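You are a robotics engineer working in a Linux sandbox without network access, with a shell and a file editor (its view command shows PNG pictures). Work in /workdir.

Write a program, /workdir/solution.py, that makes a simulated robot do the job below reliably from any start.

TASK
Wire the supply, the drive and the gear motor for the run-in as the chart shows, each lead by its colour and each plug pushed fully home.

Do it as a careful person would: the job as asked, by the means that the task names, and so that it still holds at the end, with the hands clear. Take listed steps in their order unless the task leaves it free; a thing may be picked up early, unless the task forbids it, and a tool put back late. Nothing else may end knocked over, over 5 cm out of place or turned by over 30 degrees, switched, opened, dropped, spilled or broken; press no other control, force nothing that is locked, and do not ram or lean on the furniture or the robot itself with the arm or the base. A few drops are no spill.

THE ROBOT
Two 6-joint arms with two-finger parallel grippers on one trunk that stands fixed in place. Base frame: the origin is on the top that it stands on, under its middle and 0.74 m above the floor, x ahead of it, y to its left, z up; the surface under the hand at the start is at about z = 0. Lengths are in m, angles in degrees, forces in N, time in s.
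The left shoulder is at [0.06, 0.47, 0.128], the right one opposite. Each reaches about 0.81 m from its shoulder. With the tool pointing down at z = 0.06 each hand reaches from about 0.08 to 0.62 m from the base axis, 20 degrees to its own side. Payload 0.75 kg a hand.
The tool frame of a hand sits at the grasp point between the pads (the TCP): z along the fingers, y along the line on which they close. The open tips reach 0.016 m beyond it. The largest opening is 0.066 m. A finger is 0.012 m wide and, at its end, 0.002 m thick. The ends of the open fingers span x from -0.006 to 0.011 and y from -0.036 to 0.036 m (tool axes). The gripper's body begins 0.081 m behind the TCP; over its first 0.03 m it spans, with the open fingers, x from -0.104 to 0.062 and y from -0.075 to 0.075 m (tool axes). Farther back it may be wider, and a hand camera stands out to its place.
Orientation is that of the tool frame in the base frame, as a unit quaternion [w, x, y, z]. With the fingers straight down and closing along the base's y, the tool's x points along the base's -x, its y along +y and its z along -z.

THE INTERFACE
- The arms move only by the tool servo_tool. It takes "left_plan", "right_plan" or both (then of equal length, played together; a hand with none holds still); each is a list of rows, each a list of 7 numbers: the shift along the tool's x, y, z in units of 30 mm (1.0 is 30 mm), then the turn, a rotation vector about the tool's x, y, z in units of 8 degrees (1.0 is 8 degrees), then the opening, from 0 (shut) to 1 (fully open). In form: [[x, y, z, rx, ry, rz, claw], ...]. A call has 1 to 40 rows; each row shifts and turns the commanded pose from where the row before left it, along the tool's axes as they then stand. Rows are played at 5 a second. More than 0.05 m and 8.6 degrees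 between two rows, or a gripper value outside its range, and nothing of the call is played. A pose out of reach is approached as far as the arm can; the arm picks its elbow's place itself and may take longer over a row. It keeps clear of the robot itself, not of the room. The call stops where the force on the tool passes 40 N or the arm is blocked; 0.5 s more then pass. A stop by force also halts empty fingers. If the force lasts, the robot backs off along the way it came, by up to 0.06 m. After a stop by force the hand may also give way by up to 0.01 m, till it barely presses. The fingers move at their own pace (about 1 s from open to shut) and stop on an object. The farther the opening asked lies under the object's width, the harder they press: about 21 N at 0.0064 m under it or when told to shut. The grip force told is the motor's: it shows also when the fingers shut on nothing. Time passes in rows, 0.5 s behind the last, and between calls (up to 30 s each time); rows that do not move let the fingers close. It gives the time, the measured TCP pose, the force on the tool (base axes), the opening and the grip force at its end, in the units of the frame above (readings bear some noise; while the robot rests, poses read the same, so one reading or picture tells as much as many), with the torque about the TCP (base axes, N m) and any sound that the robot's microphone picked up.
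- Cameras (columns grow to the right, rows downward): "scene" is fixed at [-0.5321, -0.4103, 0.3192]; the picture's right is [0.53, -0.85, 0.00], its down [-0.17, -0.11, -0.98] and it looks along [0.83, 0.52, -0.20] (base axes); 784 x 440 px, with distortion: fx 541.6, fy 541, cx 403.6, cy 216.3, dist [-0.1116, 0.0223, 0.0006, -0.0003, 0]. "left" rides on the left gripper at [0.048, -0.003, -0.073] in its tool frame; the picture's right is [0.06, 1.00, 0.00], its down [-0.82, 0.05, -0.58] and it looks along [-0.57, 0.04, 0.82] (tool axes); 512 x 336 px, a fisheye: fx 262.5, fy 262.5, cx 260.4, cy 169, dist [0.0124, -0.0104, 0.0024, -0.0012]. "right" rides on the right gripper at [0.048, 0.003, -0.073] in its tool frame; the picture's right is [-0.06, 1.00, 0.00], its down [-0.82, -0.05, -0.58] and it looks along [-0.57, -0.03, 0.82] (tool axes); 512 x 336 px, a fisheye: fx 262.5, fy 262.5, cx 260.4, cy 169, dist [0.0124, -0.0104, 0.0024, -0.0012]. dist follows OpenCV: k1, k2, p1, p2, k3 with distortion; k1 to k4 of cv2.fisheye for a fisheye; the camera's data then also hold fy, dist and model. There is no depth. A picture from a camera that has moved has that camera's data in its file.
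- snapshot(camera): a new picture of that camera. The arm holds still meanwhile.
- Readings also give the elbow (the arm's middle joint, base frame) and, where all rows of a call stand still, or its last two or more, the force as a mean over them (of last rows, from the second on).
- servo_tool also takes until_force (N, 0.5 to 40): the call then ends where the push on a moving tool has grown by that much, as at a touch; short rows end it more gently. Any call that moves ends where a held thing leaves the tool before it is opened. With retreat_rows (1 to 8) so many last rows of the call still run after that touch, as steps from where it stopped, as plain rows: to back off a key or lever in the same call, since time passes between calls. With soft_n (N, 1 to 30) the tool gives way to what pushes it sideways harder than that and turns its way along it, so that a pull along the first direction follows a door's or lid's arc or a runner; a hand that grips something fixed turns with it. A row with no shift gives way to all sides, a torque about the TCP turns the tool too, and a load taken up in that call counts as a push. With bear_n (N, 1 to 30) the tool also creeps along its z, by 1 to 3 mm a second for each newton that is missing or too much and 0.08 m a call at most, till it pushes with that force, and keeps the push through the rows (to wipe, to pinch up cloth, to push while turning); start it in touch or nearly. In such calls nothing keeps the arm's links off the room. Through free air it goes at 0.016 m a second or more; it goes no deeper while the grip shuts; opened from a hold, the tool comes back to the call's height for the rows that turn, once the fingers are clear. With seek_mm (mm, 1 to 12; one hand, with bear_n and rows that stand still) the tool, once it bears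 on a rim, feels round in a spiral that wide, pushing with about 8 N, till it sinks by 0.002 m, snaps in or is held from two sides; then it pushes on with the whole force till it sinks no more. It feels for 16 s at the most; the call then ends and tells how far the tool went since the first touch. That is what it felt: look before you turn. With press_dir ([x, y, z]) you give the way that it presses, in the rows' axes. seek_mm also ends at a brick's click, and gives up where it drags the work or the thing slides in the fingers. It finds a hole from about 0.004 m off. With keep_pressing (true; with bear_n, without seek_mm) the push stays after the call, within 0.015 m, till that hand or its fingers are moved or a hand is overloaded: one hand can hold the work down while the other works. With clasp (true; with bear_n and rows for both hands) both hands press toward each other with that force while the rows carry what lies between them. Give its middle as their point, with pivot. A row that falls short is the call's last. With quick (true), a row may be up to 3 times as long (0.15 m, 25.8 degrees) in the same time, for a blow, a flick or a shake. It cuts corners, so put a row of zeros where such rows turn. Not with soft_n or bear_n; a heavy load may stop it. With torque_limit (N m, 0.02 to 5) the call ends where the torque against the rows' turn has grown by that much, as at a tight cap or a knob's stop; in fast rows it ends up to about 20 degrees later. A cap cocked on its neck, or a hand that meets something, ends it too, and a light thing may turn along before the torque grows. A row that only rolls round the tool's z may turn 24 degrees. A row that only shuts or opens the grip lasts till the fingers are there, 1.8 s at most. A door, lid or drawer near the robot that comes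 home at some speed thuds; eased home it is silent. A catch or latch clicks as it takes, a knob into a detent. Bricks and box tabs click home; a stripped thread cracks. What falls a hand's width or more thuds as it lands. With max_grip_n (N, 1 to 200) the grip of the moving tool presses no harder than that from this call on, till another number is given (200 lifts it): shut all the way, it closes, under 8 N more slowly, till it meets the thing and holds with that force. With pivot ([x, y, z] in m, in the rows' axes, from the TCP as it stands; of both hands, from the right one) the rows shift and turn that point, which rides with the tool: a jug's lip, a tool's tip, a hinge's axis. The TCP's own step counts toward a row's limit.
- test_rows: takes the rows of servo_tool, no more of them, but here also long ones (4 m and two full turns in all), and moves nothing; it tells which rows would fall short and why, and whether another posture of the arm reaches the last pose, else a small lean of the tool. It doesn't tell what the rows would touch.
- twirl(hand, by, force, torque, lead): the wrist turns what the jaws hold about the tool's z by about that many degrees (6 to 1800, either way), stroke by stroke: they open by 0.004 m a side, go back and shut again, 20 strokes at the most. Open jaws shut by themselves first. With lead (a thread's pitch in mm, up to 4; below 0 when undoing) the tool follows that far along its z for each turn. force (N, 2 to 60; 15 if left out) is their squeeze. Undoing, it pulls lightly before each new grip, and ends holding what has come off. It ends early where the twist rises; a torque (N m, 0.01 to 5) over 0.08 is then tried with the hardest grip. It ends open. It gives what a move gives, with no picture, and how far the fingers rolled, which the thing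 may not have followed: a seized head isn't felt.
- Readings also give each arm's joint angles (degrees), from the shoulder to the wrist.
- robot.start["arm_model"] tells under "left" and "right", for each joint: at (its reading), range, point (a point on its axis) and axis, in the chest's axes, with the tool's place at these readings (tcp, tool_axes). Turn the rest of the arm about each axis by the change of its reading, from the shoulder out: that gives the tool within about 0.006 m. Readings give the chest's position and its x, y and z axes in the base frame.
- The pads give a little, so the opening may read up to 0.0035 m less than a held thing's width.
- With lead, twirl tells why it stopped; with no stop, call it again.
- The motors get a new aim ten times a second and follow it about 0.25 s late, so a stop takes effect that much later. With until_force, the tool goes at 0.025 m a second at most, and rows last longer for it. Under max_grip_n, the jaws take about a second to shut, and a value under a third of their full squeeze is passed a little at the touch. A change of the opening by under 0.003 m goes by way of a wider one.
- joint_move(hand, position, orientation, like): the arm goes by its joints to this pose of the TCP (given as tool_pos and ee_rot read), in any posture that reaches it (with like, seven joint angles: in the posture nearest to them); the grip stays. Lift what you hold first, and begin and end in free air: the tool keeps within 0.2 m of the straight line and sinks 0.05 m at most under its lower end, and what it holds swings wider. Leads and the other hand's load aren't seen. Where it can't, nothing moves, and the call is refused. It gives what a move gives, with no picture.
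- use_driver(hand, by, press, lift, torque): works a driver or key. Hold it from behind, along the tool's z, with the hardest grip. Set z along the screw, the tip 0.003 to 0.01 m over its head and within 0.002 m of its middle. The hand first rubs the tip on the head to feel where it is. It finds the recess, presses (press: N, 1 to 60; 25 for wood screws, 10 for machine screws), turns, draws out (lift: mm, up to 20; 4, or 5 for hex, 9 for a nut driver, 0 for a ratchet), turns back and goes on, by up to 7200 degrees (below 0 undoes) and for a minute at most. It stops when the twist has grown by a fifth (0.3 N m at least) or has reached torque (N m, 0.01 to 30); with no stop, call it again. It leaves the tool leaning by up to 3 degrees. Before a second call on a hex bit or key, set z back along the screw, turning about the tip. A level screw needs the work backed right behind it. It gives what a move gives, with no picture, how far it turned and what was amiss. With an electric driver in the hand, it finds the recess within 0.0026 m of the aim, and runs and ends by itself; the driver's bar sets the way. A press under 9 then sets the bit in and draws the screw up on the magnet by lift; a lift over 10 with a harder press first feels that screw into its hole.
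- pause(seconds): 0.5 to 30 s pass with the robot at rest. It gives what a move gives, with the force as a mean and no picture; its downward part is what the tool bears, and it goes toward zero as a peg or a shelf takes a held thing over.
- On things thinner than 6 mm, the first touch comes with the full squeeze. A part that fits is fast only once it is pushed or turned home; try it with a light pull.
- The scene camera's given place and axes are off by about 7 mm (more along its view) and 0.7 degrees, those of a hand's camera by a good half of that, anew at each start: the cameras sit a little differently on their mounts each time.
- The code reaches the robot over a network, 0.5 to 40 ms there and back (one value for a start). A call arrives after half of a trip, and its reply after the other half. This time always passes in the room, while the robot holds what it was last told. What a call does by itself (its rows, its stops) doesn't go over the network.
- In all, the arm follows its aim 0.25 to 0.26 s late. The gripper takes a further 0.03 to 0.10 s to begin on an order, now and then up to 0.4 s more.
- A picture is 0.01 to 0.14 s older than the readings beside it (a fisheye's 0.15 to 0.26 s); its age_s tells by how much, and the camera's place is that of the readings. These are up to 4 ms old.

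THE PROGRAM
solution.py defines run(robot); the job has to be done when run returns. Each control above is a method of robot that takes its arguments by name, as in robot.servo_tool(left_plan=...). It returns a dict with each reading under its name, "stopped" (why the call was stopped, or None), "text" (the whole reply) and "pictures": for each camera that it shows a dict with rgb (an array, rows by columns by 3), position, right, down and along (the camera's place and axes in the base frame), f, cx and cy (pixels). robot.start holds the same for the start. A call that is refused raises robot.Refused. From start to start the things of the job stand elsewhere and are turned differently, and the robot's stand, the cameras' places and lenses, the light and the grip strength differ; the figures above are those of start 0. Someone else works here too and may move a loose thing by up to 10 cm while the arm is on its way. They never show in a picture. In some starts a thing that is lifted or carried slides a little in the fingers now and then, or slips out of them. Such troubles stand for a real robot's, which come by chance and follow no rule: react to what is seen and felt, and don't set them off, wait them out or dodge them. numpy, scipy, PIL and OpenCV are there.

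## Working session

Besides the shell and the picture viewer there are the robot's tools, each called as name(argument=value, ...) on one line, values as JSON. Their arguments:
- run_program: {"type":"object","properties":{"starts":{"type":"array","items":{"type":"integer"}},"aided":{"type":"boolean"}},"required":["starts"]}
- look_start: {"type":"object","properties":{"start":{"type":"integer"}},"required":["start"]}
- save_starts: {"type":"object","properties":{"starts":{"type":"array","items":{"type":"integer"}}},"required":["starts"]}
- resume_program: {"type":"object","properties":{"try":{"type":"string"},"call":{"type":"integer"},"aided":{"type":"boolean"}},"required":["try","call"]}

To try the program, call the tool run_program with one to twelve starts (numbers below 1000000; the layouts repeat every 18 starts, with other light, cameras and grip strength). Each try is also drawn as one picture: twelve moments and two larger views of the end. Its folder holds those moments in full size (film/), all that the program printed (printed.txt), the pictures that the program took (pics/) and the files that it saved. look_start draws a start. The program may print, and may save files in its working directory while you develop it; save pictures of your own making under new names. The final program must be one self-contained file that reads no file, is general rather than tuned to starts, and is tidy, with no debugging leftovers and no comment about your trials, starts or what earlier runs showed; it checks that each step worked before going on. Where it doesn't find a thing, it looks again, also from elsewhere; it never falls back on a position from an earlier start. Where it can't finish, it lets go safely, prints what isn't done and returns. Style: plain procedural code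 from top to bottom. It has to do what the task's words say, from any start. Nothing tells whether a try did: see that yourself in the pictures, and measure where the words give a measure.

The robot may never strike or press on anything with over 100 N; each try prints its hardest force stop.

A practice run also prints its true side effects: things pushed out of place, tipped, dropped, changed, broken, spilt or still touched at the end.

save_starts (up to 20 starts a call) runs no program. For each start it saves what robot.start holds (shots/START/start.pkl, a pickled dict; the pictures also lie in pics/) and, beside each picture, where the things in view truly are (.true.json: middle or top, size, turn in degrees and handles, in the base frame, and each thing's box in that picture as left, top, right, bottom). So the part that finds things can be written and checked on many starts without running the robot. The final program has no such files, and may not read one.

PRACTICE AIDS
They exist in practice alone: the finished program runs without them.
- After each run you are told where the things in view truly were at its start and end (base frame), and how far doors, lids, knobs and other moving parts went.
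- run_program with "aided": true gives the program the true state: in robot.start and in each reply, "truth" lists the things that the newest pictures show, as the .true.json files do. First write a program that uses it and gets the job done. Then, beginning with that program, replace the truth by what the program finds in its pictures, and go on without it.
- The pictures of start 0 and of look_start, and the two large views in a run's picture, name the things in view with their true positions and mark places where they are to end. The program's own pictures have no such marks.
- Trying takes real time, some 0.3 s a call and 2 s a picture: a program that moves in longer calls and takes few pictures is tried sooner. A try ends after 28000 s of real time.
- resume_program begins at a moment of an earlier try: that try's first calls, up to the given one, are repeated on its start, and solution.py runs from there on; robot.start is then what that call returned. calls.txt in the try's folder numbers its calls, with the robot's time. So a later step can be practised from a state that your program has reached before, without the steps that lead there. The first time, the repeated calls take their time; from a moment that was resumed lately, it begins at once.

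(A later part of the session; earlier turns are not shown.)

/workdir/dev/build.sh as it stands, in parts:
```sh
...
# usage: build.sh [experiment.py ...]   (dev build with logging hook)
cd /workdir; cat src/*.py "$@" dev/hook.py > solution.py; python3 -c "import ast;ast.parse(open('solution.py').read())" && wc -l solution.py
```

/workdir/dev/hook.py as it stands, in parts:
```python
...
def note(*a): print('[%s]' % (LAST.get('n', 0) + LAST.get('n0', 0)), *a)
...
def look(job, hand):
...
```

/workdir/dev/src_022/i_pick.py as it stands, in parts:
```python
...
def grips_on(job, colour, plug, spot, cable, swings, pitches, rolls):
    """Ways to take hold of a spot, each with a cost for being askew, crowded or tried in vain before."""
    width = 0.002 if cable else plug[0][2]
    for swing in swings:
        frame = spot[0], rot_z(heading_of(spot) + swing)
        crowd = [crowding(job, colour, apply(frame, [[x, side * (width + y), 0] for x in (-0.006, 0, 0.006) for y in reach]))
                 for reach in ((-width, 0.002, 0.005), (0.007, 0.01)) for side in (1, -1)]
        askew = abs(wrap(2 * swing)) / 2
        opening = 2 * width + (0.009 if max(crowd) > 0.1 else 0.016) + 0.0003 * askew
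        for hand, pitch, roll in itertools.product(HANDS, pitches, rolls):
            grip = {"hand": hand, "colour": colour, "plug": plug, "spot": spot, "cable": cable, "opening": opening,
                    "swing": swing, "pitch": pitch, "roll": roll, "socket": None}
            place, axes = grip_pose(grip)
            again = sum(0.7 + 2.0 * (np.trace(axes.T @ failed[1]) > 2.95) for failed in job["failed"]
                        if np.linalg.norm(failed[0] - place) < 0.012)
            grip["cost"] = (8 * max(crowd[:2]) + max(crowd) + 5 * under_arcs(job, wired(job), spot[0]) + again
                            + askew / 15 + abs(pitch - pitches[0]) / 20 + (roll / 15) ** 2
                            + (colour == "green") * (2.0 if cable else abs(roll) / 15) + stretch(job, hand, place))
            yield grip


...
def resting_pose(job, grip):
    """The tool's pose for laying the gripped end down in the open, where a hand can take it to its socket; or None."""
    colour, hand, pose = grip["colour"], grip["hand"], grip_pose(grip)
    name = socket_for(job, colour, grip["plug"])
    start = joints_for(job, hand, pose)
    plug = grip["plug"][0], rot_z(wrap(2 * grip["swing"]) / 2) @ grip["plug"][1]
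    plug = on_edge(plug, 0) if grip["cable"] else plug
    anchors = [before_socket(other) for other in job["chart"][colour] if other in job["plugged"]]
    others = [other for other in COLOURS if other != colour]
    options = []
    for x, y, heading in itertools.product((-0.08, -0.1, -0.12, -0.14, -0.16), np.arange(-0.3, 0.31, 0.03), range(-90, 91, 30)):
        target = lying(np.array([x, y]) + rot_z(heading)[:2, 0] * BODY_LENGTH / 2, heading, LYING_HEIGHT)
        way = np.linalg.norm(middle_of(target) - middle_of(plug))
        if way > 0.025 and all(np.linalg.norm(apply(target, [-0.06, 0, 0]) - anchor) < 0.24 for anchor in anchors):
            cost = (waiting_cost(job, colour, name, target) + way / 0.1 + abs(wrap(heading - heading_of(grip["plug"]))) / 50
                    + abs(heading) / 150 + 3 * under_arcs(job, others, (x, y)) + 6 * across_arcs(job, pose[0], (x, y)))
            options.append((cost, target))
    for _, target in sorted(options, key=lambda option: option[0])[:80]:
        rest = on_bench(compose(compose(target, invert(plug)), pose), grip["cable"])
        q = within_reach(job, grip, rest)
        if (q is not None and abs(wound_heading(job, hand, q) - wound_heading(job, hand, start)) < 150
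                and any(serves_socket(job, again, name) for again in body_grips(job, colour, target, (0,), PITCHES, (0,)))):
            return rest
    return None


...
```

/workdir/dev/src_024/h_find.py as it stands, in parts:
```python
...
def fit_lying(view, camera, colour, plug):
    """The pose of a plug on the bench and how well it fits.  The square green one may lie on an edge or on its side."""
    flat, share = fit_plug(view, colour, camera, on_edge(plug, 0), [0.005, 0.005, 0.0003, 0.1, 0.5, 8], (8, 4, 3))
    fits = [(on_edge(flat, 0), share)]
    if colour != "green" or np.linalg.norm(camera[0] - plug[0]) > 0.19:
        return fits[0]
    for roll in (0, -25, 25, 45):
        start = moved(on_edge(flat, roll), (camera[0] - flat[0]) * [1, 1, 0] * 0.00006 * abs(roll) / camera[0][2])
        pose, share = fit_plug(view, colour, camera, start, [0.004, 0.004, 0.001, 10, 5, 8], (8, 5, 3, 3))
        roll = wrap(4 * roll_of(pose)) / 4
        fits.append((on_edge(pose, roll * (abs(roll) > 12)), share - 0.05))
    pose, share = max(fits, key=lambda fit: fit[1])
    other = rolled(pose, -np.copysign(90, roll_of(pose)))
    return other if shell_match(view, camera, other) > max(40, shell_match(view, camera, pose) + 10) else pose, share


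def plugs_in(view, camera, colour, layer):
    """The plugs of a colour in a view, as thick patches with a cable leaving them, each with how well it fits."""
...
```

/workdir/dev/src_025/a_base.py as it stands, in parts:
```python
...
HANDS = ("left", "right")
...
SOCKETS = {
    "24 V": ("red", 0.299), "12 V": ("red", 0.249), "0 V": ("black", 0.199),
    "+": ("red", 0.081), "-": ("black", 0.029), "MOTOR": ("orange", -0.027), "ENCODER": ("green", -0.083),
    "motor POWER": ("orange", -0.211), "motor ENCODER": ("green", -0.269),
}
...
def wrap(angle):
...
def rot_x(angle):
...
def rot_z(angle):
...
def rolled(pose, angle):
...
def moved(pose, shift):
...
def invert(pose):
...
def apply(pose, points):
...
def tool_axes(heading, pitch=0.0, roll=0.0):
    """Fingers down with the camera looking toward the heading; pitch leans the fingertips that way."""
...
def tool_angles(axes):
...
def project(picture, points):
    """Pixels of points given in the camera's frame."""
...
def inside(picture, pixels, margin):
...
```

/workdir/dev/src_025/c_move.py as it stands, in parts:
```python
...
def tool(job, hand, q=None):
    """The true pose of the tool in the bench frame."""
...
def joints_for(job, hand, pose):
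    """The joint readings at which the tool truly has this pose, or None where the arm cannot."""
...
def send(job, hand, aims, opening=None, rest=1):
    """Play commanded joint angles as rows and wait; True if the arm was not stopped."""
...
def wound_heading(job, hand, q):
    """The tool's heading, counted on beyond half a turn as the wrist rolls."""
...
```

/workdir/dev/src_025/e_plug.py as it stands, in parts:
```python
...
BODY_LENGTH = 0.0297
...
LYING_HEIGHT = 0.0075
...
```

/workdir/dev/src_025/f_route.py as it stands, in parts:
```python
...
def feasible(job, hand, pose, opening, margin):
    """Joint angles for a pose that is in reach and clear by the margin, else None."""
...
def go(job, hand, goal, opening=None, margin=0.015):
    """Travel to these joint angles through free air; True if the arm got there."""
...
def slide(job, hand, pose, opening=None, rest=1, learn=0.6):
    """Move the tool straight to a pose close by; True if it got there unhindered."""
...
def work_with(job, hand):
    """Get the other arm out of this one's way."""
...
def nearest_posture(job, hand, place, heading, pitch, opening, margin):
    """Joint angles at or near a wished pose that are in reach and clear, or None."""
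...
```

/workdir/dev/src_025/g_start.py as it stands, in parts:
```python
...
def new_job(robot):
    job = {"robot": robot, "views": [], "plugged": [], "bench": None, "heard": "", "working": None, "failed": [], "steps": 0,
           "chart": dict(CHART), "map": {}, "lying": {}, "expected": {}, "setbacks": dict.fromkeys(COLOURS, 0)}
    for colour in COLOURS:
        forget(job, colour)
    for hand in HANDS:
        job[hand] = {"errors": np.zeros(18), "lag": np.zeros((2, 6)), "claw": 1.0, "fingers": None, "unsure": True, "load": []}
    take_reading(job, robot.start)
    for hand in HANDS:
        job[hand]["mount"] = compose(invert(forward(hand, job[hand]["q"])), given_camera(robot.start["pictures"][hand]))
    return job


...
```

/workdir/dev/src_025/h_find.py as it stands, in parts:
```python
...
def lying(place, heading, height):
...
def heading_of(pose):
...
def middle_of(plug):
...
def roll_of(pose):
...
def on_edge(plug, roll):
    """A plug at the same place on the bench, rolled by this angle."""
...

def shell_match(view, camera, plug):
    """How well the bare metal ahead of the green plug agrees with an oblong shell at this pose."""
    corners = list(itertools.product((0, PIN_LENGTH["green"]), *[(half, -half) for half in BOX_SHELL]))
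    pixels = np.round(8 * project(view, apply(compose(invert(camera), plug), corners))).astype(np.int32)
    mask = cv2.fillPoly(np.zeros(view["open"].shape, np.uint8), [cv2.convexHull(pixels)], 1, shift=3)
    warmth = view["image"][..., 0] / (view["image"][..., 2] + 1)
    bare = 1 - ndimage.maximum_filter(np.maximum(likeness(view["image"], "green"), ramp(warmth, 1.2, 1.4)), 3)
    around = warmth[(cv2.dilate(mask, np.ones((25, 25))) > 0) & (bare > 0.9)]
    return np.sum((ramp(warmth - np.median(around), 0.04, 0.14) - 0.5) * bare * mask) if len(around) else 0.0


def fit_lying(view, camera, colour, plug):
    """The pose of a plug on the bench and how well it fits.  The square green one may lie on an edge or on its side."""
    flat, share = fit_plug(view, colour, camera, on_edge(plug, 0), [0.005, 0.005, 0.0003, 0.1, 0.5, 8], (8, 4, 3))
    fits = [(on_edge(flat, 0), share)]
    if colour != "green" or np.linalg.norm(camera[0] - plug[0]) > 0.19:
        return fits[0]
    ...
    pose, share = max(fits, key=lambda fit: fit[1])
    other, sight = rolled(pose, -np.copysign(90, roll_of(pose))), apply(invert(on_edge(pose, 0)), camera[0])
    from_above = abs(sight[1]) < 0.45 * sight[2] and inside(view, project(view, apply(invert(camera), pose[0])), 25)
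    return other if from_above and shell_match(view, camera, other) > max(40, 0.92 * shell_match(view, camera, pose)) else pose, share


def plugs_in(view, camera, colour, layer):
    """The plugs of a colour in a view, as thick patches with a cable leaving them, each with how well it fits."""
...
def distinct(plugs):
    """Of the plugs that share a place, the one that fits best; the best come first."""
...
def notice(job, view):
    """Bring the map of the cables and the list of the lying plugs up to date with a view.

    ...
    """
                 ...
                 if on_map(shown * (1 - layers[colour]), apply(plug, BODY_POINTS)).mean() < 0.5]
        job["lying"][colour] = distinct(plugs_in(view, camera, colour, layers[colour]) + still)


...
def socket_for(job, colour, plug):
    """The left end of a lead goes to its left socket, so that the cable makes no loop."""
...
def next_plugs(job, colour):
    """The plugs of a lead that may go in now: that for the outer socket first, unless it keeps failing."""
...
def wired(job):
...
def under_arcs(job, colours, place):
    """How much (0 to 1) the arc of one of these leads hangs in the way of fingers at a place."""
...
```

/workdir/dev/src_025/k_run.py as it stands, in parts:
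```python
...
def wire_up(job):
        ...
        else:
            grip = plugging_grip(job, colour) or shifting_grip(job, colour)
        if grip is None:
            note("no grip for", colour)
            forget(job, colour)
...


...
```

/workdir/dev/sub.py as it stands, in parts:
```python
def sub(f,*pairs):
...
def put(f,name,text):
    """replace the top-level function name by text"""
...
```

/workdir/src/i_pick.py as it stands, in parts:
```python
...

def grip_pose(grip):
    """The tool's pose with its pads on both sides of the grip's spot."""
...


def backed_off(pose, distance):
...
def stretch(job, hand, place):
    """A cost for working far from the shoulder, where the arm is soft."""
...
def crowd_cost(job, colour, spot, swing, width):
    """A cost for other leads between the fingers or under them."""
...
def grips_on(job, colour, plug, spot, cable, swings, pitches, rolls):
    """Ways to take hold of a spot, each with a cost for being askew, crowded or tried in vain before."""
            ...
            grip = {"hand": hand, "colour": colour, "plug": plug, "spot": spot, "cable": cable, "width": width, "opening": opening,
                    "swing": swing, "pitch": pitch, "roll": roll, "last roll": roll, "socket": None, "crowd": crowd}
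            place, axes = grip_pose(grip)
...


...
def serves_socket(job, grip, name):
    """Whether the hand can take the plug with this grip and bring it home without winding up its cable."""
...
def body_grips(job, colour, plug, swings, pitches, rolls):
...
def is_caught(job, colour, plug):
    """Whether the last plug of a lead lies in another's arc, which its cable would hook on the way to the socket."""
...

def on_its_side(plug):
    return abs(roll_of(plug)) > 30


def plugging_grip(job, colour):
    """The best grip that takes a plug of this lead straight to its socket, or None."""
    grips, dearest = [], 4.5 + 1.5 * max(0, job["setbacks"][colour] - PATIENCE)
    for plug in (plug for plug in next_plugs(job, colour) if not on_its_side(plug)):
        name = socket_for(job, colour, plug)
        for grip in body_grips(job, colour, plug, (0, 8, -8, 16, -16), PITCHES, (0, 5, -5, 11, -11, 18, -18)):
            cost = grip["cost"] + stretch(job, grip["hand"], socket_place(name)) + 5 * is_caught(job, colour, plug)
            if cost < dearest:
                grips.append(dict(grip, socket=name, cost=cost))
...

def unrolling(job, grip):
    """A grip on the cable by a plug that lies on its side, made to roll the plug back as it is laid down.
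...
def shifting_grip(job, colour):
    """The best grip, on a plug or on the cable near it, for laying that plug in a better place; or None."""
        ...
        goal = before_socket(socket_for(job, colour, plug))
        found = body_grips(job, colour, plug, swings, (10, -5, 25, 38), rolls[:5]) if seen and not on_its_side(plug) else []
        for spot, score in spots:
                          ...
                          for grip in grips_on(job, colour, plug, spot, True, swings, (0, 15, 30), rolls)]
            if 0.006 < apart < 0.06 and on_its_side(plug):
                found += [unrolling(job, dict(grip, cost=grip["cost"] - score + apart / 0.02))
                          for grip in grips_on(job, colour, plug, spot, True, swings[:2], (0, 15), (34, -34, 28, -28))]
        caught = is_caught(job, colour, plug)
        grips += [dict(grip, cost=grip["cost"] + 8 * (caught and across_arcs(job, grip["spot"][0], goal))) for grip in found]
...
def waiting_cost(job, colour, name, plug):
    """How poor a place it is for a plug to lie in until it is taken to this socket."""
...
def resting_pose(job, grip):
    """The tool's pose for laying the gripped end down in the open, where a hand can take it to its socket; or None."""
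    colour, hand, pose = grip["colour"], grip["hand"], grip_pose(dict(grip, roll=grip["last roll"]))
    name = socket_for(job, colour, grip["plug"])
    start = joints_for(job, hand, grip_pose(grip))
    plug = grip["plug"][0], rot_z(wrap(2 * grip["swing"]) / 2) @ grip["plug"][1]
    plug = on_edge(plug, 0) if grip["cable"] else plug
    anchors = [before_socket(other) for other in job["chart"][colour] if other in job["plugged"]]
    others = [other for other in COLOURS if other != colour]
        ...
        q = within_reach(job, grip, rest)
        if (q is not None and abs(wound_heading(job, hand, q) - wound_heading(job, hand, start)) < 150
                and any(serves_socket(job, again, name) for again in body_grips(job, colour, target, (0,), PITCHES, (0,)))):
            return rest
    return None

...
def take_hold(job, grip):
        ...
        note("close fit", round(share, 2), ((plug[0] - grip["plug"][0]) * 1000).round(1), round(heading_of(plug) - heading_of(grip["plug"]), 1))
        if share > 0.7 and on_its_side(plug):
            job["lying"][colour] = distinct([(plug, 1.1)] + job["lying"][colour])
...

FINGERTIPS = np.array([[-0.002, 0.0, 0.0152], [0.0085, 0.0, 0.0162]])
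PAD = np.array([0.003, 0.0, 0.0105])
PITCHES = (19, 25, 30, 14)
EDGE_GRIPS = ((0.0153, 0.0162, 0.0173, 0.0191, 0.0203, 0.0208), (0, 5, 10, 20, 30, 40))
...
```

```bash
cd /workdir; ls runs | tail -20; cat /tmp/m.py; cat runs/028_start12/printed.txt | cut -c1-220; python3 /tmp/m.py 028_start12 120; cat dev/lib.py dev/sub.py; cat /tmp/gl.sh
```

```text
021_start3
021_start5
022_start1
022_start15
022_start2
022_start4
023_start0
024_start6
024_start7
024_start8
024_start9
025_start10
025_start12
025_start13
025_start14
025_start16
025_start17
026_start12
027_start12
028_start12
import sys; sys.path.insert(0,'/workdir/dev')
from lib import *
job,V,C=load(sys.argv[1]); w=int(sys.argv[2]) if len(sys.argv)>2 else 110
mont([label(crop(v,(260,170),w,size=330,gain=1.3)[0],v['n']) for v in V[:int(sys.argv[3]) if len(sys.argv)>3 else 99]],cols=5)
start x [-0.1215 -0.0859  0.0075]
[69] feasible [True, True, True, True]
[75] shut 0.0061 [-0.5  0.4  1.9] [-4.32  0.36  9.82]
[78] down 0.0061 [-0.  -0.6  2.6] [ 1.7 -1.3 11.9] [-0.1462 -0.1201  0.016 ] [93.199 -0.    42.   ]
[86] now [([-0.157, -0.102], 93, 0, 0.93)]
[86] feasible [True, True, True, True]
[92] shut 0.0066 [-0.8  0.3  1.1] [-2.36 -0.96  6.49]
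[95] down 0.0067 [-0.1  0.1  2.6] [ 1.5 -1.9 10. ] [-0.1461 -0.1211  0.016 ] [93.4275  0.     42.    ]
[103] now [([-0.17, -0.101], 99, 0, 0.87)]
[103] feasible [True, False, True, True]
[103] feasible [True, False, True, True]
[103] feasible [True, False, True, True]
cpu 3 s, robot time 195.8, calls 34
import sys,pickle,time,glob,json
sys.path.insert(0,'/workdir/dev')
from mont import mont
exec(''.join(open(f).read() for f in sorted(glob.glob('/workdir/src/*.py'))))
note=print
np.set_printoptions(precision=3,suppress=True,linewidth=200)
def load(run):
    L=pickle.load(open(f'/workdir/runs/{run}/log.pkl','rb'))
    V=[]
    for e in L:
        if e[0]=='view':
            v=e[2]; v['image']=v['rgb'].astype(np.float32); v['job']=e[3]; v['truth']=e[4]; V.append(v)
    job=L[-1][2] if L[-1][0]=='end' else None
    return job,V,[e for e in L if e[0]=='call']
def crop(v,c,w,h=None,size=500,gain=1.0):
    h=h or w; S=size/(2*w); o=np.array(c,float)-[w,h]
    im=cv2.warpAffine(np.clip(v['rgb'][...,::-1]*float(gain),0,255).astype(np.uint8),np.array([[S,0,-o[0]*S],[0,S,-o[1]*S]]),(size,int(size*h/w)),flags=cv2.INTER_CUBIC)
    def dots(P,col,r=1):
        for p in np.atleast_2d(P): cv2.circle(im,tuple(np.round((p-o)*S).astype(int).tolist()),r,col,-1)
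    return im,dots
def label(im,t): cv2.putText(im,str(t),(5,20),0,0.6,(0,255,255),2); return im
def recal(job,V):
    """redo the start-up calibration on logged views"""
    job['bench']=job['rough bench'].copy(); job['views']=[]
    for h in HANDS: job[h]['errors']=np.zeros(18); job[h]['fingers']=None
    assume_bench(job,job['rough bench'])
    for h in HANDS:
        vs=[]
        for v in V:
            if v['hand']!=h: continue
            known=sum(len(w['discs']) for w in vs)>=6
            v['open']=finger_distance(job,v); v['discs']=disc_edges(v,camera_of(job,v),16 if known else 45); vs.append(v); job['views'].append(v)
            if 2<len(vs)<9: job[h]['fingers']=finger_edges(job,vs)
            if len(vs)<9: calibrate(job)
        for v in vs: v['open']=finger_distance(job,v); v['discs']=disc_edges(v,camera_of(job,v),6)
        calibrate(job)
def wobbled(job,v,s=0.3):
    if not v['discs']: return np.zeros(6)
    return least_squares(lambda w: disc_misses(v,camera_of(job,dict(v,q=v['q']+w)),v['discs'])/0.4+job[v['hand']]['errors'][17]/0.4,np.zeros(6),np.zeros(6),np.full(6,s))
def aims(job0,C,hand):
    """commanded joint angles after each call, from a known command"""
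    pose=forward(hand,job0[hand]['aim']); out=[]; job={h:{} for h in HANDS}
    for c in C:
        if c[2]=='servo_tool' and hand+'_plan' in c[3]:
            for r in c[3][hand+'_plan']: pose=compose(pose,(np.array(r[:3])*0.03,turn(np.array(r[3:6])*8)))
            take_reading(job,c[4]); out.append((c[1],inverse(hand,pose),job[hand]['q'].copy(),c[4]))
    return out
TOT={'red':0.054,'black':0.054,'orange':0.050,'green':0.053}
def draw_map(job,spots=False,S=1.5):
    im=np.full(MAP_GRID.shape[:2]+(3,),235.)
    BG={'red':(0,0,220),'black':(0,0,0),'orange':(0,140,255),'green':(0,160,0)}
    for c in COLOURS: a=job['map'][c][...,None]; im=im*(1-a)+a*BG[c]
    im=cv2.resize(im[::-1,::-1].astype(np.uint8),None,fx=S,fy=S); H,W=im.shape[:2]
    P=lambda p:(int(W-1-(p[1]-MAP_GRID[0,0,1])/MAP_CELL*S),int(H-1-(p[0]-MAP_GRID[0,0,0])/MAP_CELL*S))
    for b in BOXES: cv2.rectangle(im,P(b[0]),P(b[1]),(150,150,150))
    for c in COLOURS:
        for p,s in job['lying'][c]: cv2.arrowedLine(im,P(middle_of(p)),P(apply(p,[0.02,0,0])),(255,0,255),1,tipLength=0.3); cv2.putText(im,'%s%d'%(c[0],s*100),P(apply(p,[0.02,0,0])),0,0.4,(255,0,0))
        if spots:
            for p,s in cable_spots(job,c): cv2.line(im,P(apply(p,[0,.005,0])),P(apply(p,[0,-.005,0])),(255,200,0))
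    return im

def show_held(pose):
    pose = compose((np.zeros(3), tool_axes(0)), pose)
    return (pose[0] * 1000).round(1), Rotation.from_matrix(pose[1]).as_euler('ZYX', degrees=True).round(1)
def show_grip(g):
    return g['hand'], g['colour'], g['socket'], 'cable' if g['cable'] else 'body', g['spot'][0][:2].round(3), round(heading_of(g['spot'])), 's/p/r', g['swing'], g['pitch'], g['roll'], g['last roll'] if g['last roll'] != g['roll'] else '', 'open %.3f cost %.1f' % (g['opening'], g['cost'])
def at_truth(job,v,t,half=0.035,size=360,gain=1.2):
    p=apply(invert(camera_of(job,v)),apply(invert(bench_pose(job['bench'])),t['centre']))
    return crop(v,project(v,p),half/np.linalg.norm(p)*v['f'],size=size,gain=gain)
def sub(f,*pairs):
    f='/workdir/'+f; s=open(f).read()
    for a,b in zip(pairs[::2],pairs[1::2]):
        assert a in s,(f,a)
        s=s.replace(a,b)
    open(f,'w').write(s)
def put(f,name,text):
    """replace the top-level function name by text"""
    import re
    f='/workdir/'+f; s=open(f).read()
    a=s.index('def %s('%name); m=re.search(r'\n\n\n(?=\S)',s[a:]); b=a+m.start() if m else len(s.rstrip('\n'))
    text=text.strip('\n')
    s=s[:a]+text+s[b:] if text else s[:a]+s[b+3:]
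    open(f,'w').write(s)
#!/bin/bash
# green part of a log
awk '/== LEAD/{on=($4=="green")} on' runs/$1/printed.txt | grep -v "^checkpoint\|   push\|held\|home?\|close fit\|  tip\|== LEAD" | sed 's/right green //; s/open 0.0.. //' | cut -c1-125
```

View /workdir/v/h.png

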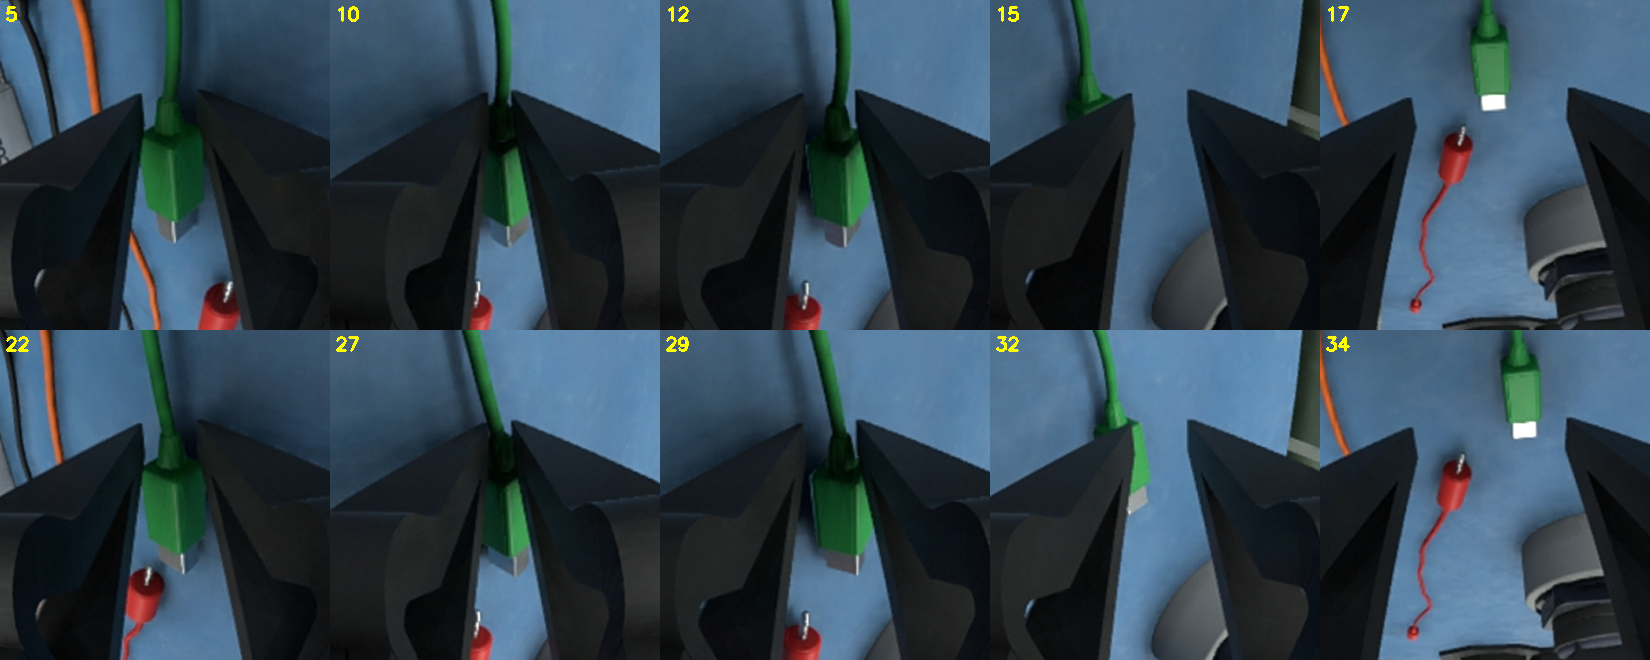

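```bash
cd /workdir; for r in runs/02[1-5]_*; do echo "## $(basename $r)"; /tmp/gl.sh $(basename $r) | grep "GRIP\|pull\|survey" | head -7 | cut -c1-135; done 2>&1 | head -130
```

```text
## 021_start0
[155] GRIP ENCODER body [-0.188  0.118] 100 swing/pitch/roll 0 19 0 cost 1.4
[212] GRIP motor ENCODER body [-0.138 -0.231] -87 swing/pitch/roll 0 27 0 cost 0.4
[214] GRIP ENCODER body [-0.188  0.119] 98 swing/pitch/roll -10 14 5 cost 3.7
[242] survey right -0.14 0.25 -20 [(array([-0.138, -0.233]), -87, np.float64(1.0))]
[242] GRIP motor ENCODER body [-0.138 -0.233] -87 swing/pitch/roll 10 19 -5 cost 1.8
[259] survey right -0.11 0.21 0 [(array([-0.12 , -0.272]), -87, np.float64(1.0))]
[259] GRIP motor ENCODER body [-0.12  -0.272] -87 swing/pitch/roll 0 27 0 cost 0.4
## 021_start1
[36] GRIP motor ENCODER body [-0.082 -0.293] -98 swing/pitch/roll 0 27 5 cost 0.8
[63] survey left -0.11 0.06 0 [(array([-0.037,  0.021]), 65, np.float64(1.0))]
[63] GRIP left green ENCODER body [-0.037  0.021] 65 swing/pitch/roll 0 19 -11 cost 2.3
[80] survey left -0.11 0.06 0 [(array([-0.034,  0.02 ]), 65, np.float64(1.0))]
[80] GRIP left green None body [-0.034  0.02 ] 65 swing/pitch/roll -20 10 -10 cost 4.0
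[95] survey left -0.11 0.06 0 [(array([-0.031,  0.021]), 60, np.float64(0.98))]
[95] GRIP left green None body [-0.031  0.021] 60 swing/pitch/roll 0 10 -20 cost 5.4
## 021_start3
[289] GRIP motor ENCODER body [-0.178 -0.204] -94 swing/pitch/roll 10 19 -5 cost 1.1
[307] survey right -0.11 0.21 0 [(array([-0.115, -0.239]), -85, np.float64(0.94))]
[309] survey right -0.14 0.25 -20 [(array([-0.116, -0.24 ]), -89, np.float64(1.0))]
[311] survey right -0.11 0.06 0 [(array([-0.116, -0.239]), -87, np.float64(0.97)), (array([-0.168,  0.112]), 104, np.float64(
[311] GRIP motor ENCODER body [-0.116 -0.239] -87 swing/pitch/roll 0 27 0 cost 0.4
[337] survey left -0.13 0.1 -20 [(array([-0.167,  0.016]), 101, np.float64(0.9))]
[337] GRIP ENCODER body [-0.167  0.016] 101 swing/pitch/roll 0 27 -5 cost 1.3
## 021_start5
[157] GRIP ENCODER body [-0.194  0.211] 94 swing/pitch/roll 0 19 -18 cost 4.5
[306] GRIP ENCODER body [-0.192  0.211] 97 swing/pitch/roll 0 19 0 cost 2.5
[333] survey right -0.13 0.1 -20 [(array([-0.175, -0.145]), -83, np.float64(0.98))]
[333] GRIP motor ENCODER body [-0.175 -0.145] -83 swing/pitch/roll 0 19 -5 cost 0.4
[350] survey right -0.11 0.06 0 [(array([-0.121, -0.154]), -57, np.float64(0.96))]
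[350] GRIP motor ENCODER body [-0.121 -0.154] -57 swing/pitch/roll 0 27 0 cost 0.4
## 022_start1
[161] GRIP motor ENCODER body [-0.083 -0.292] -99 swing/pitch/roll 8 27 5 cost 1.4
[169] pull to [-0.13  -0.289  0.24 ] 45 end [-0.018   0.0565] -> [-0.0611 -0.093 ] 71
[190] survey right -0.11 0.06 0 [([-0.088, -0.084], 45, 0.81)]
[190] GRIP ENCODER body [-0.088 -0.084] 45 swing/pitch/roll 0 19 0 cost 0.0
## 022_start15
[175] GRIP motor ENCODER body [-0.096 -0.288] -101 swing/pitch/roll 0 19 -5 cost 0.4
[183] pull to [-0.13  -0.289  0.24 ] 45 end [-0.0346  0.0609] -> [-0.072  -0.0895] 74
[208] survey right -0.11 0.21 0 [([-0.12, -0.296], -4, 0.98), ([-0.117, -0.104], 34, 0.91)]
[208] GRIP None body [-0.12  -0.296] -4 swing/pitch/roll 38 -5 -10 cost 4.4
[211] GRIP None cable [-0.112 -0.298] 0 swing/pitch/roll 0 0 -10 cost 5.7
[214] GRIP None cable [-0.18 -0.28] 160 swing/pitch/roll 0 0 20 cost 6.3
[217] GRIP None body [-0.117 -0.104] 34 swing/pitch/roll 0 10 0 cost 4.6
## 022_start2
[36] GRIP motor ENCODER body [-0.21  -0.086] -96 swing/pitch/roll 16 19 -5 cost 1.6
[44] pull to [-0.07  -0.289  0.24 ] 45 end [-0.1766  0.2697] -> [-0.1256 -0.0888] 106
[279] GRIP motor ENCODER body [-0.125 -0.262] -22 swing/pitch/roll 0 27 0 cost 0.4
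[287] pull to [-0.07  -0.389  0.265] 45 end [-0.1533 -0.0941] -> [-0.1145 -0.2324] 106
[313] survey right -0.11 0.21 0 [([-0.104, -0.223], -47, 0.94)]
[315] survey right -0.14 0.25 -20 [([-0.17, -0.229], -18, 1.0), ([-0.105, -0.223], -47, 0.98)]
[315] GRIP motor ENCODER body [-0.17  -0.229] -18 swing/pitch/roll 0 27 0 cost 0.4
## 022_start4
[142] GRIP motor ENCODER body [-0.084 -0.278] -78 swing/pitch/roll 0 27 0 cost 0.4
[151] pull to [-0.07  -0.289  0.24 ] 45 end [-0.1585  0.0657] -> [-0.1214 -0.0877] 104
[175] survey right -0.11 0.06 0 []
[177] survey right -0.13 0.1 -20 [([-0.162, -0.048], 85, 0.98)]
[177] GRIP ENCODER body [-0.162 -0.048] 85 swing/pitch/roll 0 19 0 cost 0.0
[270] survey right -0.11 0.21 0 [([-0.101, -0.11], 72, 0.98)]
[270] GRIP ENCODER body [-0.101 -0.11 ] 72 swing/pitch/roll 0 19 0 cost 0.0
## 023_start0
## 024_start6
[36] GRIP motor ENCODER body [-0.212 -0.2  ] -98 s/p/r 16 19 -11  cost 2.3
[44] pull [-0.2096 -0.1974] to [-0.07  -0.409  0.265] -78 end [-0.1694  0.1536] -> [-0.1233 -0.1783] 104
[249] survey right -0.11 0.21 0 [([-0.137, -0.204], 124, 0, 0.9), ([-0.117, -0.245], -74, 0, 0.72)]
[249] GRIP motor ENCODER body [-0.117 -0.245] -74 s/p/r 0 19 -5  cost 0.4
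[251] GRIP motor ENCODER body [-0.117 -0.268] -80 s/p/r 0 19 -5  cost 0.4
[259] pull [-0.117  -0.2692] to [-0.07  -0.309  0.09 ] -60 end [-0.1371 -0.2037] -> [-0.1371 -0.2037] 133
[269] survey right -0.11 0.21 0 [([-0.122, -0.242], -61, 0, 0.93), ([-0.08, -0.214], -36, 0, 0.82), ([-0.148, -0.189], 170, 0
## 024_start7
[94] GRIP motor ENCODER body [-0.205 -0.114] -94 s/p/r 16 19 -5  cost 1.5
[102] pull [-0.2027 -0.1128] to [-0.13  -0.349  0.215] -60 end [-0.1839  0.2408] -> [-0.1841 -0.072 ] 91
[112] survey right -0.11 0.06 0 [([-0.085, 0.005], -57, 0, 0.98)]
[115] survey left -0.11 0.06 0 [([-0.084, 0.004], -54, 0, 1.0)]
[269] GRIP motor ENCODER body [-0.2   -0.088] -29 s/p/r 0 19 -5  cost 0.4
[278] pull [-0.1993 -0.0904] to [-0.07  -0.409  0.165] -78 end [-0.0782 -0.001 ] -> [-0.0849 -0.0853] 88
[301] survey right -0.11 0.06 0 [([-0.141, -0.109], 131, 0, 1.0)]
## 024_start8
[36] GRIP motor ENCODER body [-0.209 -0.083] -96 s/p/r 16 19 -11  cost 2.3
[44] pull [-0.2066 -0.0826] to [-0.07  -0.369  0.265] -78 end [-0.1756  0.2717] -> [-0.1209 -0.1377] 103
[65] survey right -0.11 0.21 0 [([-0.15, -0.147], 59, 0, 0.86)]
[65] GRIP ENCODER body [-0.15  -0.147] 59 s/p/r 0 19 0  cost 0.8
[149] survey right -0.11 0.21 0 [([-0.103, -0.115], 43, 0, 0.98)]
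[149] GRIP ENCODER body [-0.103 -0.115] 43 s/p/r 0 19 0  cost 0.2
[301] GRIP ENCODER body [-0.07  -0.065] 28 s/p/r 0 19 0  cost 0.0
## 024_start9
[101] GRIP motor ENCODER body [-0.17  -0.179] -94 s/p/r 8 19 -5  cost 1.0
[110] pull [-0.1704 -0.1805] to [-0.07  -0.369  0.14 ] -78 end [-0.1762  0.1683] -> [-0.1418 -0.0377] 102
[131] survey right -0.11 0.06 0 [([-0.152, -0.054], 116, 0, 0.8)]
[131] GRIP ENCODER body [-0.152 -0.054] 116 s/p/r 0 19 0  cost 0.0
[133] GRIP None cable [-0.144 -0.066] 120 s/p/r 0 0 -34 34.0 cost -1.4
[147] survey right -0.11 0.21 0 []
[149] survey right -0.14 0.25 -20 [([-0.183, -0.173], 48, 0, 0.93)]
## 025_start10
[215] GRIP right orange None cable [-0.03  -0.244] 90 s/p/r 0 0 -20  cost 3.0
[228] GRIP motor ENCODER body [-0.173 -0.118] -93 s/p/r 16 25 -5  cost 1.8
[237] pull [-0.1728 -0.1174] to [-0.07  -0.309  0.265] -78 end [-0.1702  0.2394] -> [-0.1209 -0.0777] 103
[262] survey right -0.11 0.06 0 [([-0.132, -0.092], 111, 0, 0.96)]
[262] GRIP ENCODER body [-0.132 -0.092] 111 s/p/r 0 19 0  cost 0.0
[264] GRIP None cable [-0.116 -0.126] 110 s/p/r 0 0 -34 34.0 cost -1.7
[272] GRIP ENCODER body [-0.131 -0.092] 111 s/p/r 16 19 0  cost 1.8
## 025_start12
[36] GRIP motor ENCODER body [-0.148 -0.219] -87 s/p/r 0 25 -5  cost 0.7
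[44] pull [-0.1477 -0.2175] to [-0.07  -0.429  0.115] -78 end [-0.1801  0.1351] -> [-0.1417 -0.087 ] 102
[68] survey right -0.13 0.1 -20 [([-0.124, -0.101], 84, 0, 0.98)]
[68] GRIP ENCODER body [-0.124 -0.101] 84 s/p/r 0 19 0  cost 0.0
[70] GRIP None cable [-0.128 -0.13 ] 70 s/p/r 0 0 -34 34.0 cost -2.1
[72] GRIP ENCODER body [-0.123 -0.101] 86 s/p/r 16 19 0  cost 1.8
[74] GRIP None cable [-0.134 -0.142] 80 s/p/r 0 0 -34 34.0 cost -1.4
## 025_start13
[36] GRIP motor ENCODER body [-0.168 -0.127] -83 s/p/r 8 25 -5  cost 1.3
[44] pull [-0.1667 -0.1243] to [-0.07  -0.409  0.14 ] -78 end [-0.2094  0.2271] -> [-0.1471 -0.0789] 104
[65] survey right -0.13 0.1 -20 [([-0.129, -0.095], 87, 0, 1.0)]
[65] GRIP None cable [-0.132 -0.128] 80 s/p/r 0 0 0  cost 3.4
[79] survey right -0.11 0.06 0 [([-0.084, -0.086], 75, 0, 0.91)]
[79] GRIP ENCODER body [-0.084 -0.086] 75 s/p/r -8 19 0  cost 2.6
[81] GRIP None cable [-0.09  -0.102] 70 s/p/r 180 0 34 -34.0 cost 0.2
## 025_start14
[36] GRIP motor ENCODER body [-0.173 -0.199] -86 s/p/r 8 25 -5  cost 1.3
[44] pull [-0.1713 -0.1994] to [-0.07  -0.429  0.14 ] -78 end [-0.1999  0.1544] -> [-0.1494 -0.0995] 104
[66] survey right -0.13 0.1 -20 [([-0.127, -0.115], 87, 0, 0.98)]
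[66] GRIP ENCODER body [-0.127 -0.115] 87 s/p/r 0 19 0  cost 0.0
[68] GRIP None cable [-0.132 -0.15 ] 80 s/p/r 0 0 -34 34.0 cost -1.8
[82] survey right -0.14 0.25 -20 [([-0.159, -0.212], 58, 0, 1.0)]
[82] GRIP ENCODER body [-0.159 -0.212] 58 s/p/r 0 19 0  cost 0.1
## 025_start16
[155] GRIP None cable [-0.088 -0.264] 80 s/p/r 180 0 0  cost 3.4
[256] GRIP motor ENCODER body [-0.097 -0.234] -103 s/p/r 16 25 0  cost 2.5
[265] pull [-0.0969 -0.2357] to [-0.07  -0.409  0.165] -78 end [-0.0268  0.0527] -> [-0.0539 -0.0883] 81
[288] survey right -0.11 0.06 0 [([-0.086, -0.172], 90, 0, 0.93)]
```

```bash
cd /workdir; cat > /tmp/ed.py <<'EOF'
import sys; sys.path.insert(0,'/workdir/dev')
from sub import sub, put
put('src/i_pick.py','unrolling','')
put('src/i_pick.py','on_its_side','')
sub('src/i_pick.py',
 '"roll": roll, "last roll": roll, "socket"','"roll": roll, "socket"',
 ''' if seen and not on_its_side(plug) else []''',' if seen else []',
 '''            if 0.006 < apart < 0.06 and on_its_side(plug):
                found += [unrolling(job, dict(grip, cost=grip["cost"] - score + apart / 0.02))
                          for grip in grips_on(job, colour, plug, spot, True, swings[:2], (0, 15), (34, -34, 28, -28))]
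''','',
 '''grip_pose(dict(grip, roll=grip["last roll"]))''','grip_pose(grip)',
 '''    start = joints_for(job, hand, grip_pose(grip))
    plug = grip["plug"][0], rot_z(wrap(2 * grip["swing"]) / 2) @ grip["plug"][1]
    plug = on_edge(plug, 0) if grip["cable"] else plug
''','''    start = joints_for(job, hand, pose)
    plug = lying(grip["plug"][0], heading_of(grip["plug"]) + wrap(2 * grip["swing"]) / 2, LYING_HEIGHT)
''',
 '''        if (q is not None and abs(wound_heading(job, hand, q) - wound_heading(job, hand, start)) < 150
                and any(serves_socket(job, again, name) for again in body_grips(job, colour, target, (0,), PITCHES, (0,)))):
            return rest
''','''        if q is None or abs(wound_heading(job, hand, q) - wound_heading(job, hand, start)) > 150:
            continue
        if on_its_side(grip["plug"]) and rolling_move(job, colour, on_edge(target, 90), HANDS) is None:
            continue
        if any(serves_socket(job, again, name) for again in body_grips(job, colour, target, (0,), PITCHES, (0,))):
            return rest
''',
 'if share > 0.7 and on_its_side(plug):','if share > 0.7 and on_its_side(plug) and grip["socket"]:',
 '''

FINGERTIPS =''','''

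# ---------------------------------------------------------------- rolling the square plug off its side

def neck_pose(plug, swing, roll):
    """The tool's pose with its pads on both sides of a lying plug's strain relief, rolled about it."""
    axes = rot_z(heading_of(plug)) @ rot_x(roll) @ tool_axes(swing)
    return apply(on_edge(plug, 0), [-BODY_LENGTH - 0.008, 0, 0]) - axes @ NECK_PAD, axes


def clear_of(pose):
    return moved(backed_off(pose, 0.016), [0, 0, 0.03])


def way_back(job, colour, plug):
    """The angle that rolls a plug flat.  A lead twists as its other end is turned toward the sockets, which tells the way."""
    if abs(roll_of(plug)) < 75:
        return -roll_of(plug)
    is_left = socket_for(job, colour, plug) == max(job["chart"][colour], key=lambda name: SOCKETS[name][1])
    return 84 if is_left == (job["rolls"] % 3 < 2) else -84


def rolling_move(job, colour, plug, hands):
    """The best (hand, swing, pose to take, pose to let go) for rolling a plug flat by its neck, or None.

    The cable must end up unbent, or the plug would spring back as it is let go.
    """
    name, angle, options = socket_for(job, colour, plug), way_back(job, colour, plug), []
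    neck = apply(plug, [-BODY_LENGTH - 0.008, 0, 0]), plug[1]
    if crowd_cost(job, colour, neck, 0, 0.004) > 3 or under_arcs(job, wired(job), neck[0]) > 0.5:
        return None
    for shift, share, short in itertools.product(np.arange(-0.06, 0.061, 0.015), (0.5, 0.44, 0.56, 0.3, 0.7), (1.0, 0.88, 0.76)):
        target = lying(apply(on_edge(plug, 0), [0, shift, 0]), heading_of(plug) + np.degrees(shift / 0.2), LYING_HEIGHT)
        first, last = -share * short * angle, (1 - share) * short * angle
        cost = waiting_cost(job, colour, name, target) + abs(shift) / 0.05 + 4 * abs(share - 0.5) + 12 * (1 - short)
        options += [(cost + stretch(job, hand, neck[0]) + swing / 360, hand, swing, neck_pose(plug, swing, first), neck_pose(target, swing, last))
                    for hand in hands for swing in (0, 180) if max(abs(first), abs(last)) < 47.5]
    for _, hand, swing, take, rest in sorted(options, key=lambda option: option[0]):
        poses = rest, take, backed_off(rest, 0.016), backed_off(take, 0.016), clear_of(rest), clear_of(take)
        if all(feasible(job, hand, pose, NECK_OPENING, 0.001) is not None for pose in poses):
            if np.ptp([joints_for(job, hand, pose) for pose in poses], axis=0).max() < 150:
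                return hand, swing, take, rest
    return None


def look_down_on(job, hand, place, heading):
    goal = nearest_posture(job, hand, np.r_[place[:2], 0.075], heading, 10, 0.044, 0.01)
    if goal is not None and go(job, hand, goal, 0.044, 0.01):
        notice(job, look(job, hand))


def roll_flat(job, colour):
    """If the plug to be taken next lies on its side and can be rolled where it is, do that and give True."""
    plug = next(iter(next_plugs(job, colour)), None)
    move = plug and on_its_side(plug) and not is_caught(job, colour, plug) and rolling_move(job, colour, plug, HANDS)
    if not move:
        return False
    hand, heading = move[0], heading_of(plug) + move[1]
    work_with(job, hand)
    look_down_on(job, hand, middle_of(plug), heading)
    plug = next(iter(next_plugs(job, colour)), None)
    move = plug and on_its_side(plug) and rolling_move(job, colour, plug, [hand])
    if move and go(job, hand, joints_for(job, hand, clear_of(move[2])), NECK_OPENING, 0.006):
        take, rest = move[2:]
        note("ROLL", hand, middle_of(plug)[:2].round(3), round(heading_of(plug)), round(roll_of(plug)), tool_angles(take[1]).round(), rest[0].round(3), tool_angles(rest[1]).round())
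        if all(slide(job, hand, backed_off(take, back), learn=0.6 * (back > 0)) for back in (0.016, 0.006, 0.0)):
            send(job, hand, [], 0.0, rest=5)
        note("neck", job[hand]["opening"], job[hand]["force"])
        if 0.003 < job[hand]["opening"] < 0.01 and slide(job, hand, moved(take, [0, 0, 0.02])):
            if go(job, hand, joints_for(job, hand, moved(rest, [0, 0, 0.02])), margin=0.004):
                slide(job, hand, moved(rest, [0, 0, -0.001]), learn=0.0)
        pose = tool(job, hand)
        send(job, hand, [], NECK_OPENING, rest=4)
        slide(job, hand, backed_off(pose, 0.016), learn=0.0)
        slide(job, hand, clear_of(pose))
        job.update(rolls=job["rolls"] + 1, failed=[])
        job["lying"][colour] = [fit for fit in job["lying"][colour] if fit[0] is not plug]
        job["expected"][colour] = rest[0]
        look_down_on(job, hand, rest[0] + 0.02 * plug[1][:, 0], heading)
        note("now", [(middle_of(plug)[:2].round(3).tolist(), round(heading_of(plug)), round(roll_of(plug)), round(float(share), 2)) for plug, share in job["lying"][colour]])
    return True


NECK_PAD = np.array([0.003, 0.0, 0.0115])
NECK_OPENING = 0.016
FINGERTIPS =''')
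sub('src/h_find.py',
 '''def shell_match(''','''def on_its_side(plug):
    return abs(roll_of(plug)) > 30


def shows_roll(view, camera, plug):
    """Whether a view is from near and above a plug, so that it tells a broad face from a narrow one."""
    sight = apply(invert(on_edge(plug, 0)), camera[0])
    return (np.linalg.norm(sight) < 0.19 and abs(sight[1]) < 0.45 * sight[2]
            and inside(view, project(view, apply(invert(camera), plug[0])), 25))


def shell_match(''',
 '''    other, sight = rolled(pose, -np.copysign(90, roll_of(pose))), apply(invert(on_edge(pose, 0)), camera[0])
    from_above = abs(sight[1]) < 0.45 * sight[2] and inside(view, project(view, apply(invert(camera), pose[0])), 25)
    return other if from_above and shell_match(view, camera, other) > max(40, 0.92 * shell_match(view, camera, pose)) else pose, share
''','''    other = rolled(pose, -np.copysign(90, roll_of(pose)))
    if shows_roll(view, camera, pose) and shell_match(view, camera, other) > max(40, 0.92 * shell_match(view, camera, pose)):
        return other, share
    return pose, share
''',
 '''        job["lying"][colour] = distinct(plugs_in(view, camera, colour, layers[colour]) + still)
''','''        found = [(plug if shows_roll(view, camera, plug) else as_before(job, colour, plug), share)
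                 for plug, share in plugs_in(view, camera, colour, layers[colour])]
        job["lying"][colour] = distinct(found + still)


def as_before(job, colour, plug):
    """A plug with the roll that it had when last seen at this place."""
    known = [other for other, _ in job["lying"][colour] if np.linalg.norm((middle_of(other) - middle_of(plug))[:2]) < 0.008]
    return on_edge(plug, roll_of(known[0])) if known else plug
''')
sub('src/g_start.py','"steps": 0,\n','"steps": 0, "rolls": 0,\n')
sub('src/k_run.py','''        else:
            grip = plugging_grip(job, colour) or shifting_grip(job, colour)
''','''        elif roll_flat(job, colour):
            job["setbacks"][colour] += 1
            continue
        else:
            grip = plugging_grip(job, colour) or shifting_grip(job, colour)
''')
sub('dev/hook.py',", g['last roll'] if g['last roll'] != g['roll'] else ''","")
sub('dev/lib.py',", g['last roll'] if g['last roll'] != g['roll'] else ''","")
EOF
python3 /tmp/ed.py; cat dev/plan_test.py; ls runs/025_start1[0347] | grep check | tr '\n' ' '
```

```text
import sys; sys.path.insert(0,'/workdir/dev')
from lib import *
L=pickle.load(open('/workdir/dev/layouts.pkl','rb'))
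def make(s):
    b,P=L[s]; b2=b.copy()
    if s!=11: b2[0]=0.235; b2[2]=0
    job=pickle.load(open('/workdir/runs/021_start1/check35.pkl','rb')); job['expected']={}; job['steps']=0
    for h in HANDS: job[h]['errors']*=0; job[h]['q']=raised_posture(h,np.zeros(6),0.32)
    assume_bench(job,b2)
    for c in COLOURS:
        forget(job,c); ends=[]
        for p,h in P[c]:
            p=apply(invert(bench_pose(b2)),apply(bench_pose(b),p)); ends.append(p)
        for (p0,h),p,o in zip(P[c],ends,ends[::-1]):
            if rot_z(h)[:,0]@(p-o)<0: h+=180
            job['lying'][c].append((lying(p+rot_z(h)[:,0]*0.014,h,LYING_HEIGHT),0.9))
        draw(job,c,ends)
    return job
def draw(job,c,ends):
    cell=lambda p:tuple(np.round((p[1::-1]-MAP_GRID[0,0,1::-1])/MAP_CELL).astype(int).tolist())
    cv2.line(job['map'][c],cell(ends[0]),cell(ends[1]),1,2)
    for p,_ in job['lying'][c]: cv2.line(job['map'][c],cell(p[0]),cell(apply(p,[-0.03,0,0])),1,7)
if __name__=='__main__':
  carry=lambda job,hand,held,goal: True
  import lib; lib.carry=carry; lib.note=lambda *a: print('        ',*a)
  for s in eval(sys.argv[1]):
    job=make(s); print('--- layout',s)
    for step in range(20):
        if not unfinished(job): break
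        colour=min(unfinished(job),key=lambda e:reluctance(job,e))
        in_way=[o for o,a in hindrances(job,colour).items() if a>0.7 and job['setbacks'][o]<2]
        if in_way and len(open_sockets(job,colour))==2: colour=in_way[0]; g=shifting_grip(job,colour); print('   (in way)',end='')
        else: g=plugging_grip(job,colour) or shifting_grip(job,colour)
        if g is None: print('   NO GRIP',colour); job['setbacks'][colour]+=1; continue
        print('  ',*show_grip(g)); h=g['hand']
        others=[p for p in free_plugs(job,colour) if p is not g['plug']]
        pose=grip_pose(g)
        if g['socket'] is None:
            rest=resting_pose(job,g); plug=g['plug'][0],rot_z(wrap(2*g['swing'])/2)@g['plug'][1]
            new=on_edge(compose(compose(rest,invert(pose)),plug),0); print('         lay',middle_of(new)[:2],round(heading_of(new)))
            forget(job,colour); job['lying'][colour]=[(new,1)]+[(o,1) for o in others]; job['setbacks'][colour]+=1
            if others: draw(job,colour,[new[0],others[0][0]])
        else:
            if others:
                job[h]['q']=joints_for(job,h,backed_off(pose,0.06)); pull_through(job,g,held_pose(pose,g),middle_of(others[0])); job[h]['q']=raised_posture(h,np.zeros(6),0.32)
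                e=job['expected'].get(colour,middle_of(others[0])); sd=-np.sign(SOCKETS[g['socket']][1])
            forget(job,colour); job['plugged'].append(g['socket'])
            if others: job['lying'][colour]=[(lying(e+rot_z(sd*85)[:,0]*0.015,sd*85,LYING_HEIGHT),1)]
check100.pkl check111.pkl check159.pkl check169.pkl check181.pkl check192.pkl check214.pkl check228.pkl check239.pkl check258.pkl check263.pkl check272.pkl check274.pkl check287.pkl check300.pkl check303.pkl check313.pkl check314.pkl check327.pkl check337.pkl check35.pkl check352.pkl check367.pkl check368.pkl check380.pkl check400.pkl check402.pkl check415.pkl check418.pkl check434.pkl check47.pkl check66.pkl check78.pkl check119.pkl check132.pkl check141.pkl check162.pkl check173.pkl check237.pkl check250.pkl check272.pkl check274.pkl check276.pkl check287.pkl check305.pkl check317.pkl check338.pkl check35.pkl check369.pkl check374.pkl check387.pkl check399.pkl check410.pkl check427.pkl check429.pkl check443.pkl check446.pkl check448.pkl check46.pkl check62.pkl check77.pkl check80.pkl check82.pkl check84.pkl check86.pkl check99.pkl check107.pkl check121.pkl check133.pkl check144.pkl check160.pkl check185.pkl check196.pkl check216.pkl check218.pkl check220.pkl check223.pkl check234.pkl check254.pkl check275.pkl check284.pkl check285.pkl check298.pkl check310.pkl check332.pkl check343.pkl check35.pkl check359.pkl check374.pkl check385.pkl check406.pkl check408.pkl check410.pkl check412.pkl check425.pkl check429.pkl check46.pkl check63.pkl check67.pkl check80.pkl check83.pkl check93.pkl check94.pkl check107.pkl check123.pkl check135.pkl check157.pkl check169.pkl check187.pkl check191.pkl check204.pkl check207.pkl check220.pkl check230.pkl check246.pkl check261.pkl check262.pkl check275.pkl check286.pkl check306.pkl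 check308.pkl check310.pkl check320.pkl check321.pkl check333.pkl check336.pkl check338.pkl check35.pkl check47.pkl check66.pkl check78.pkl check96.pkl 
```

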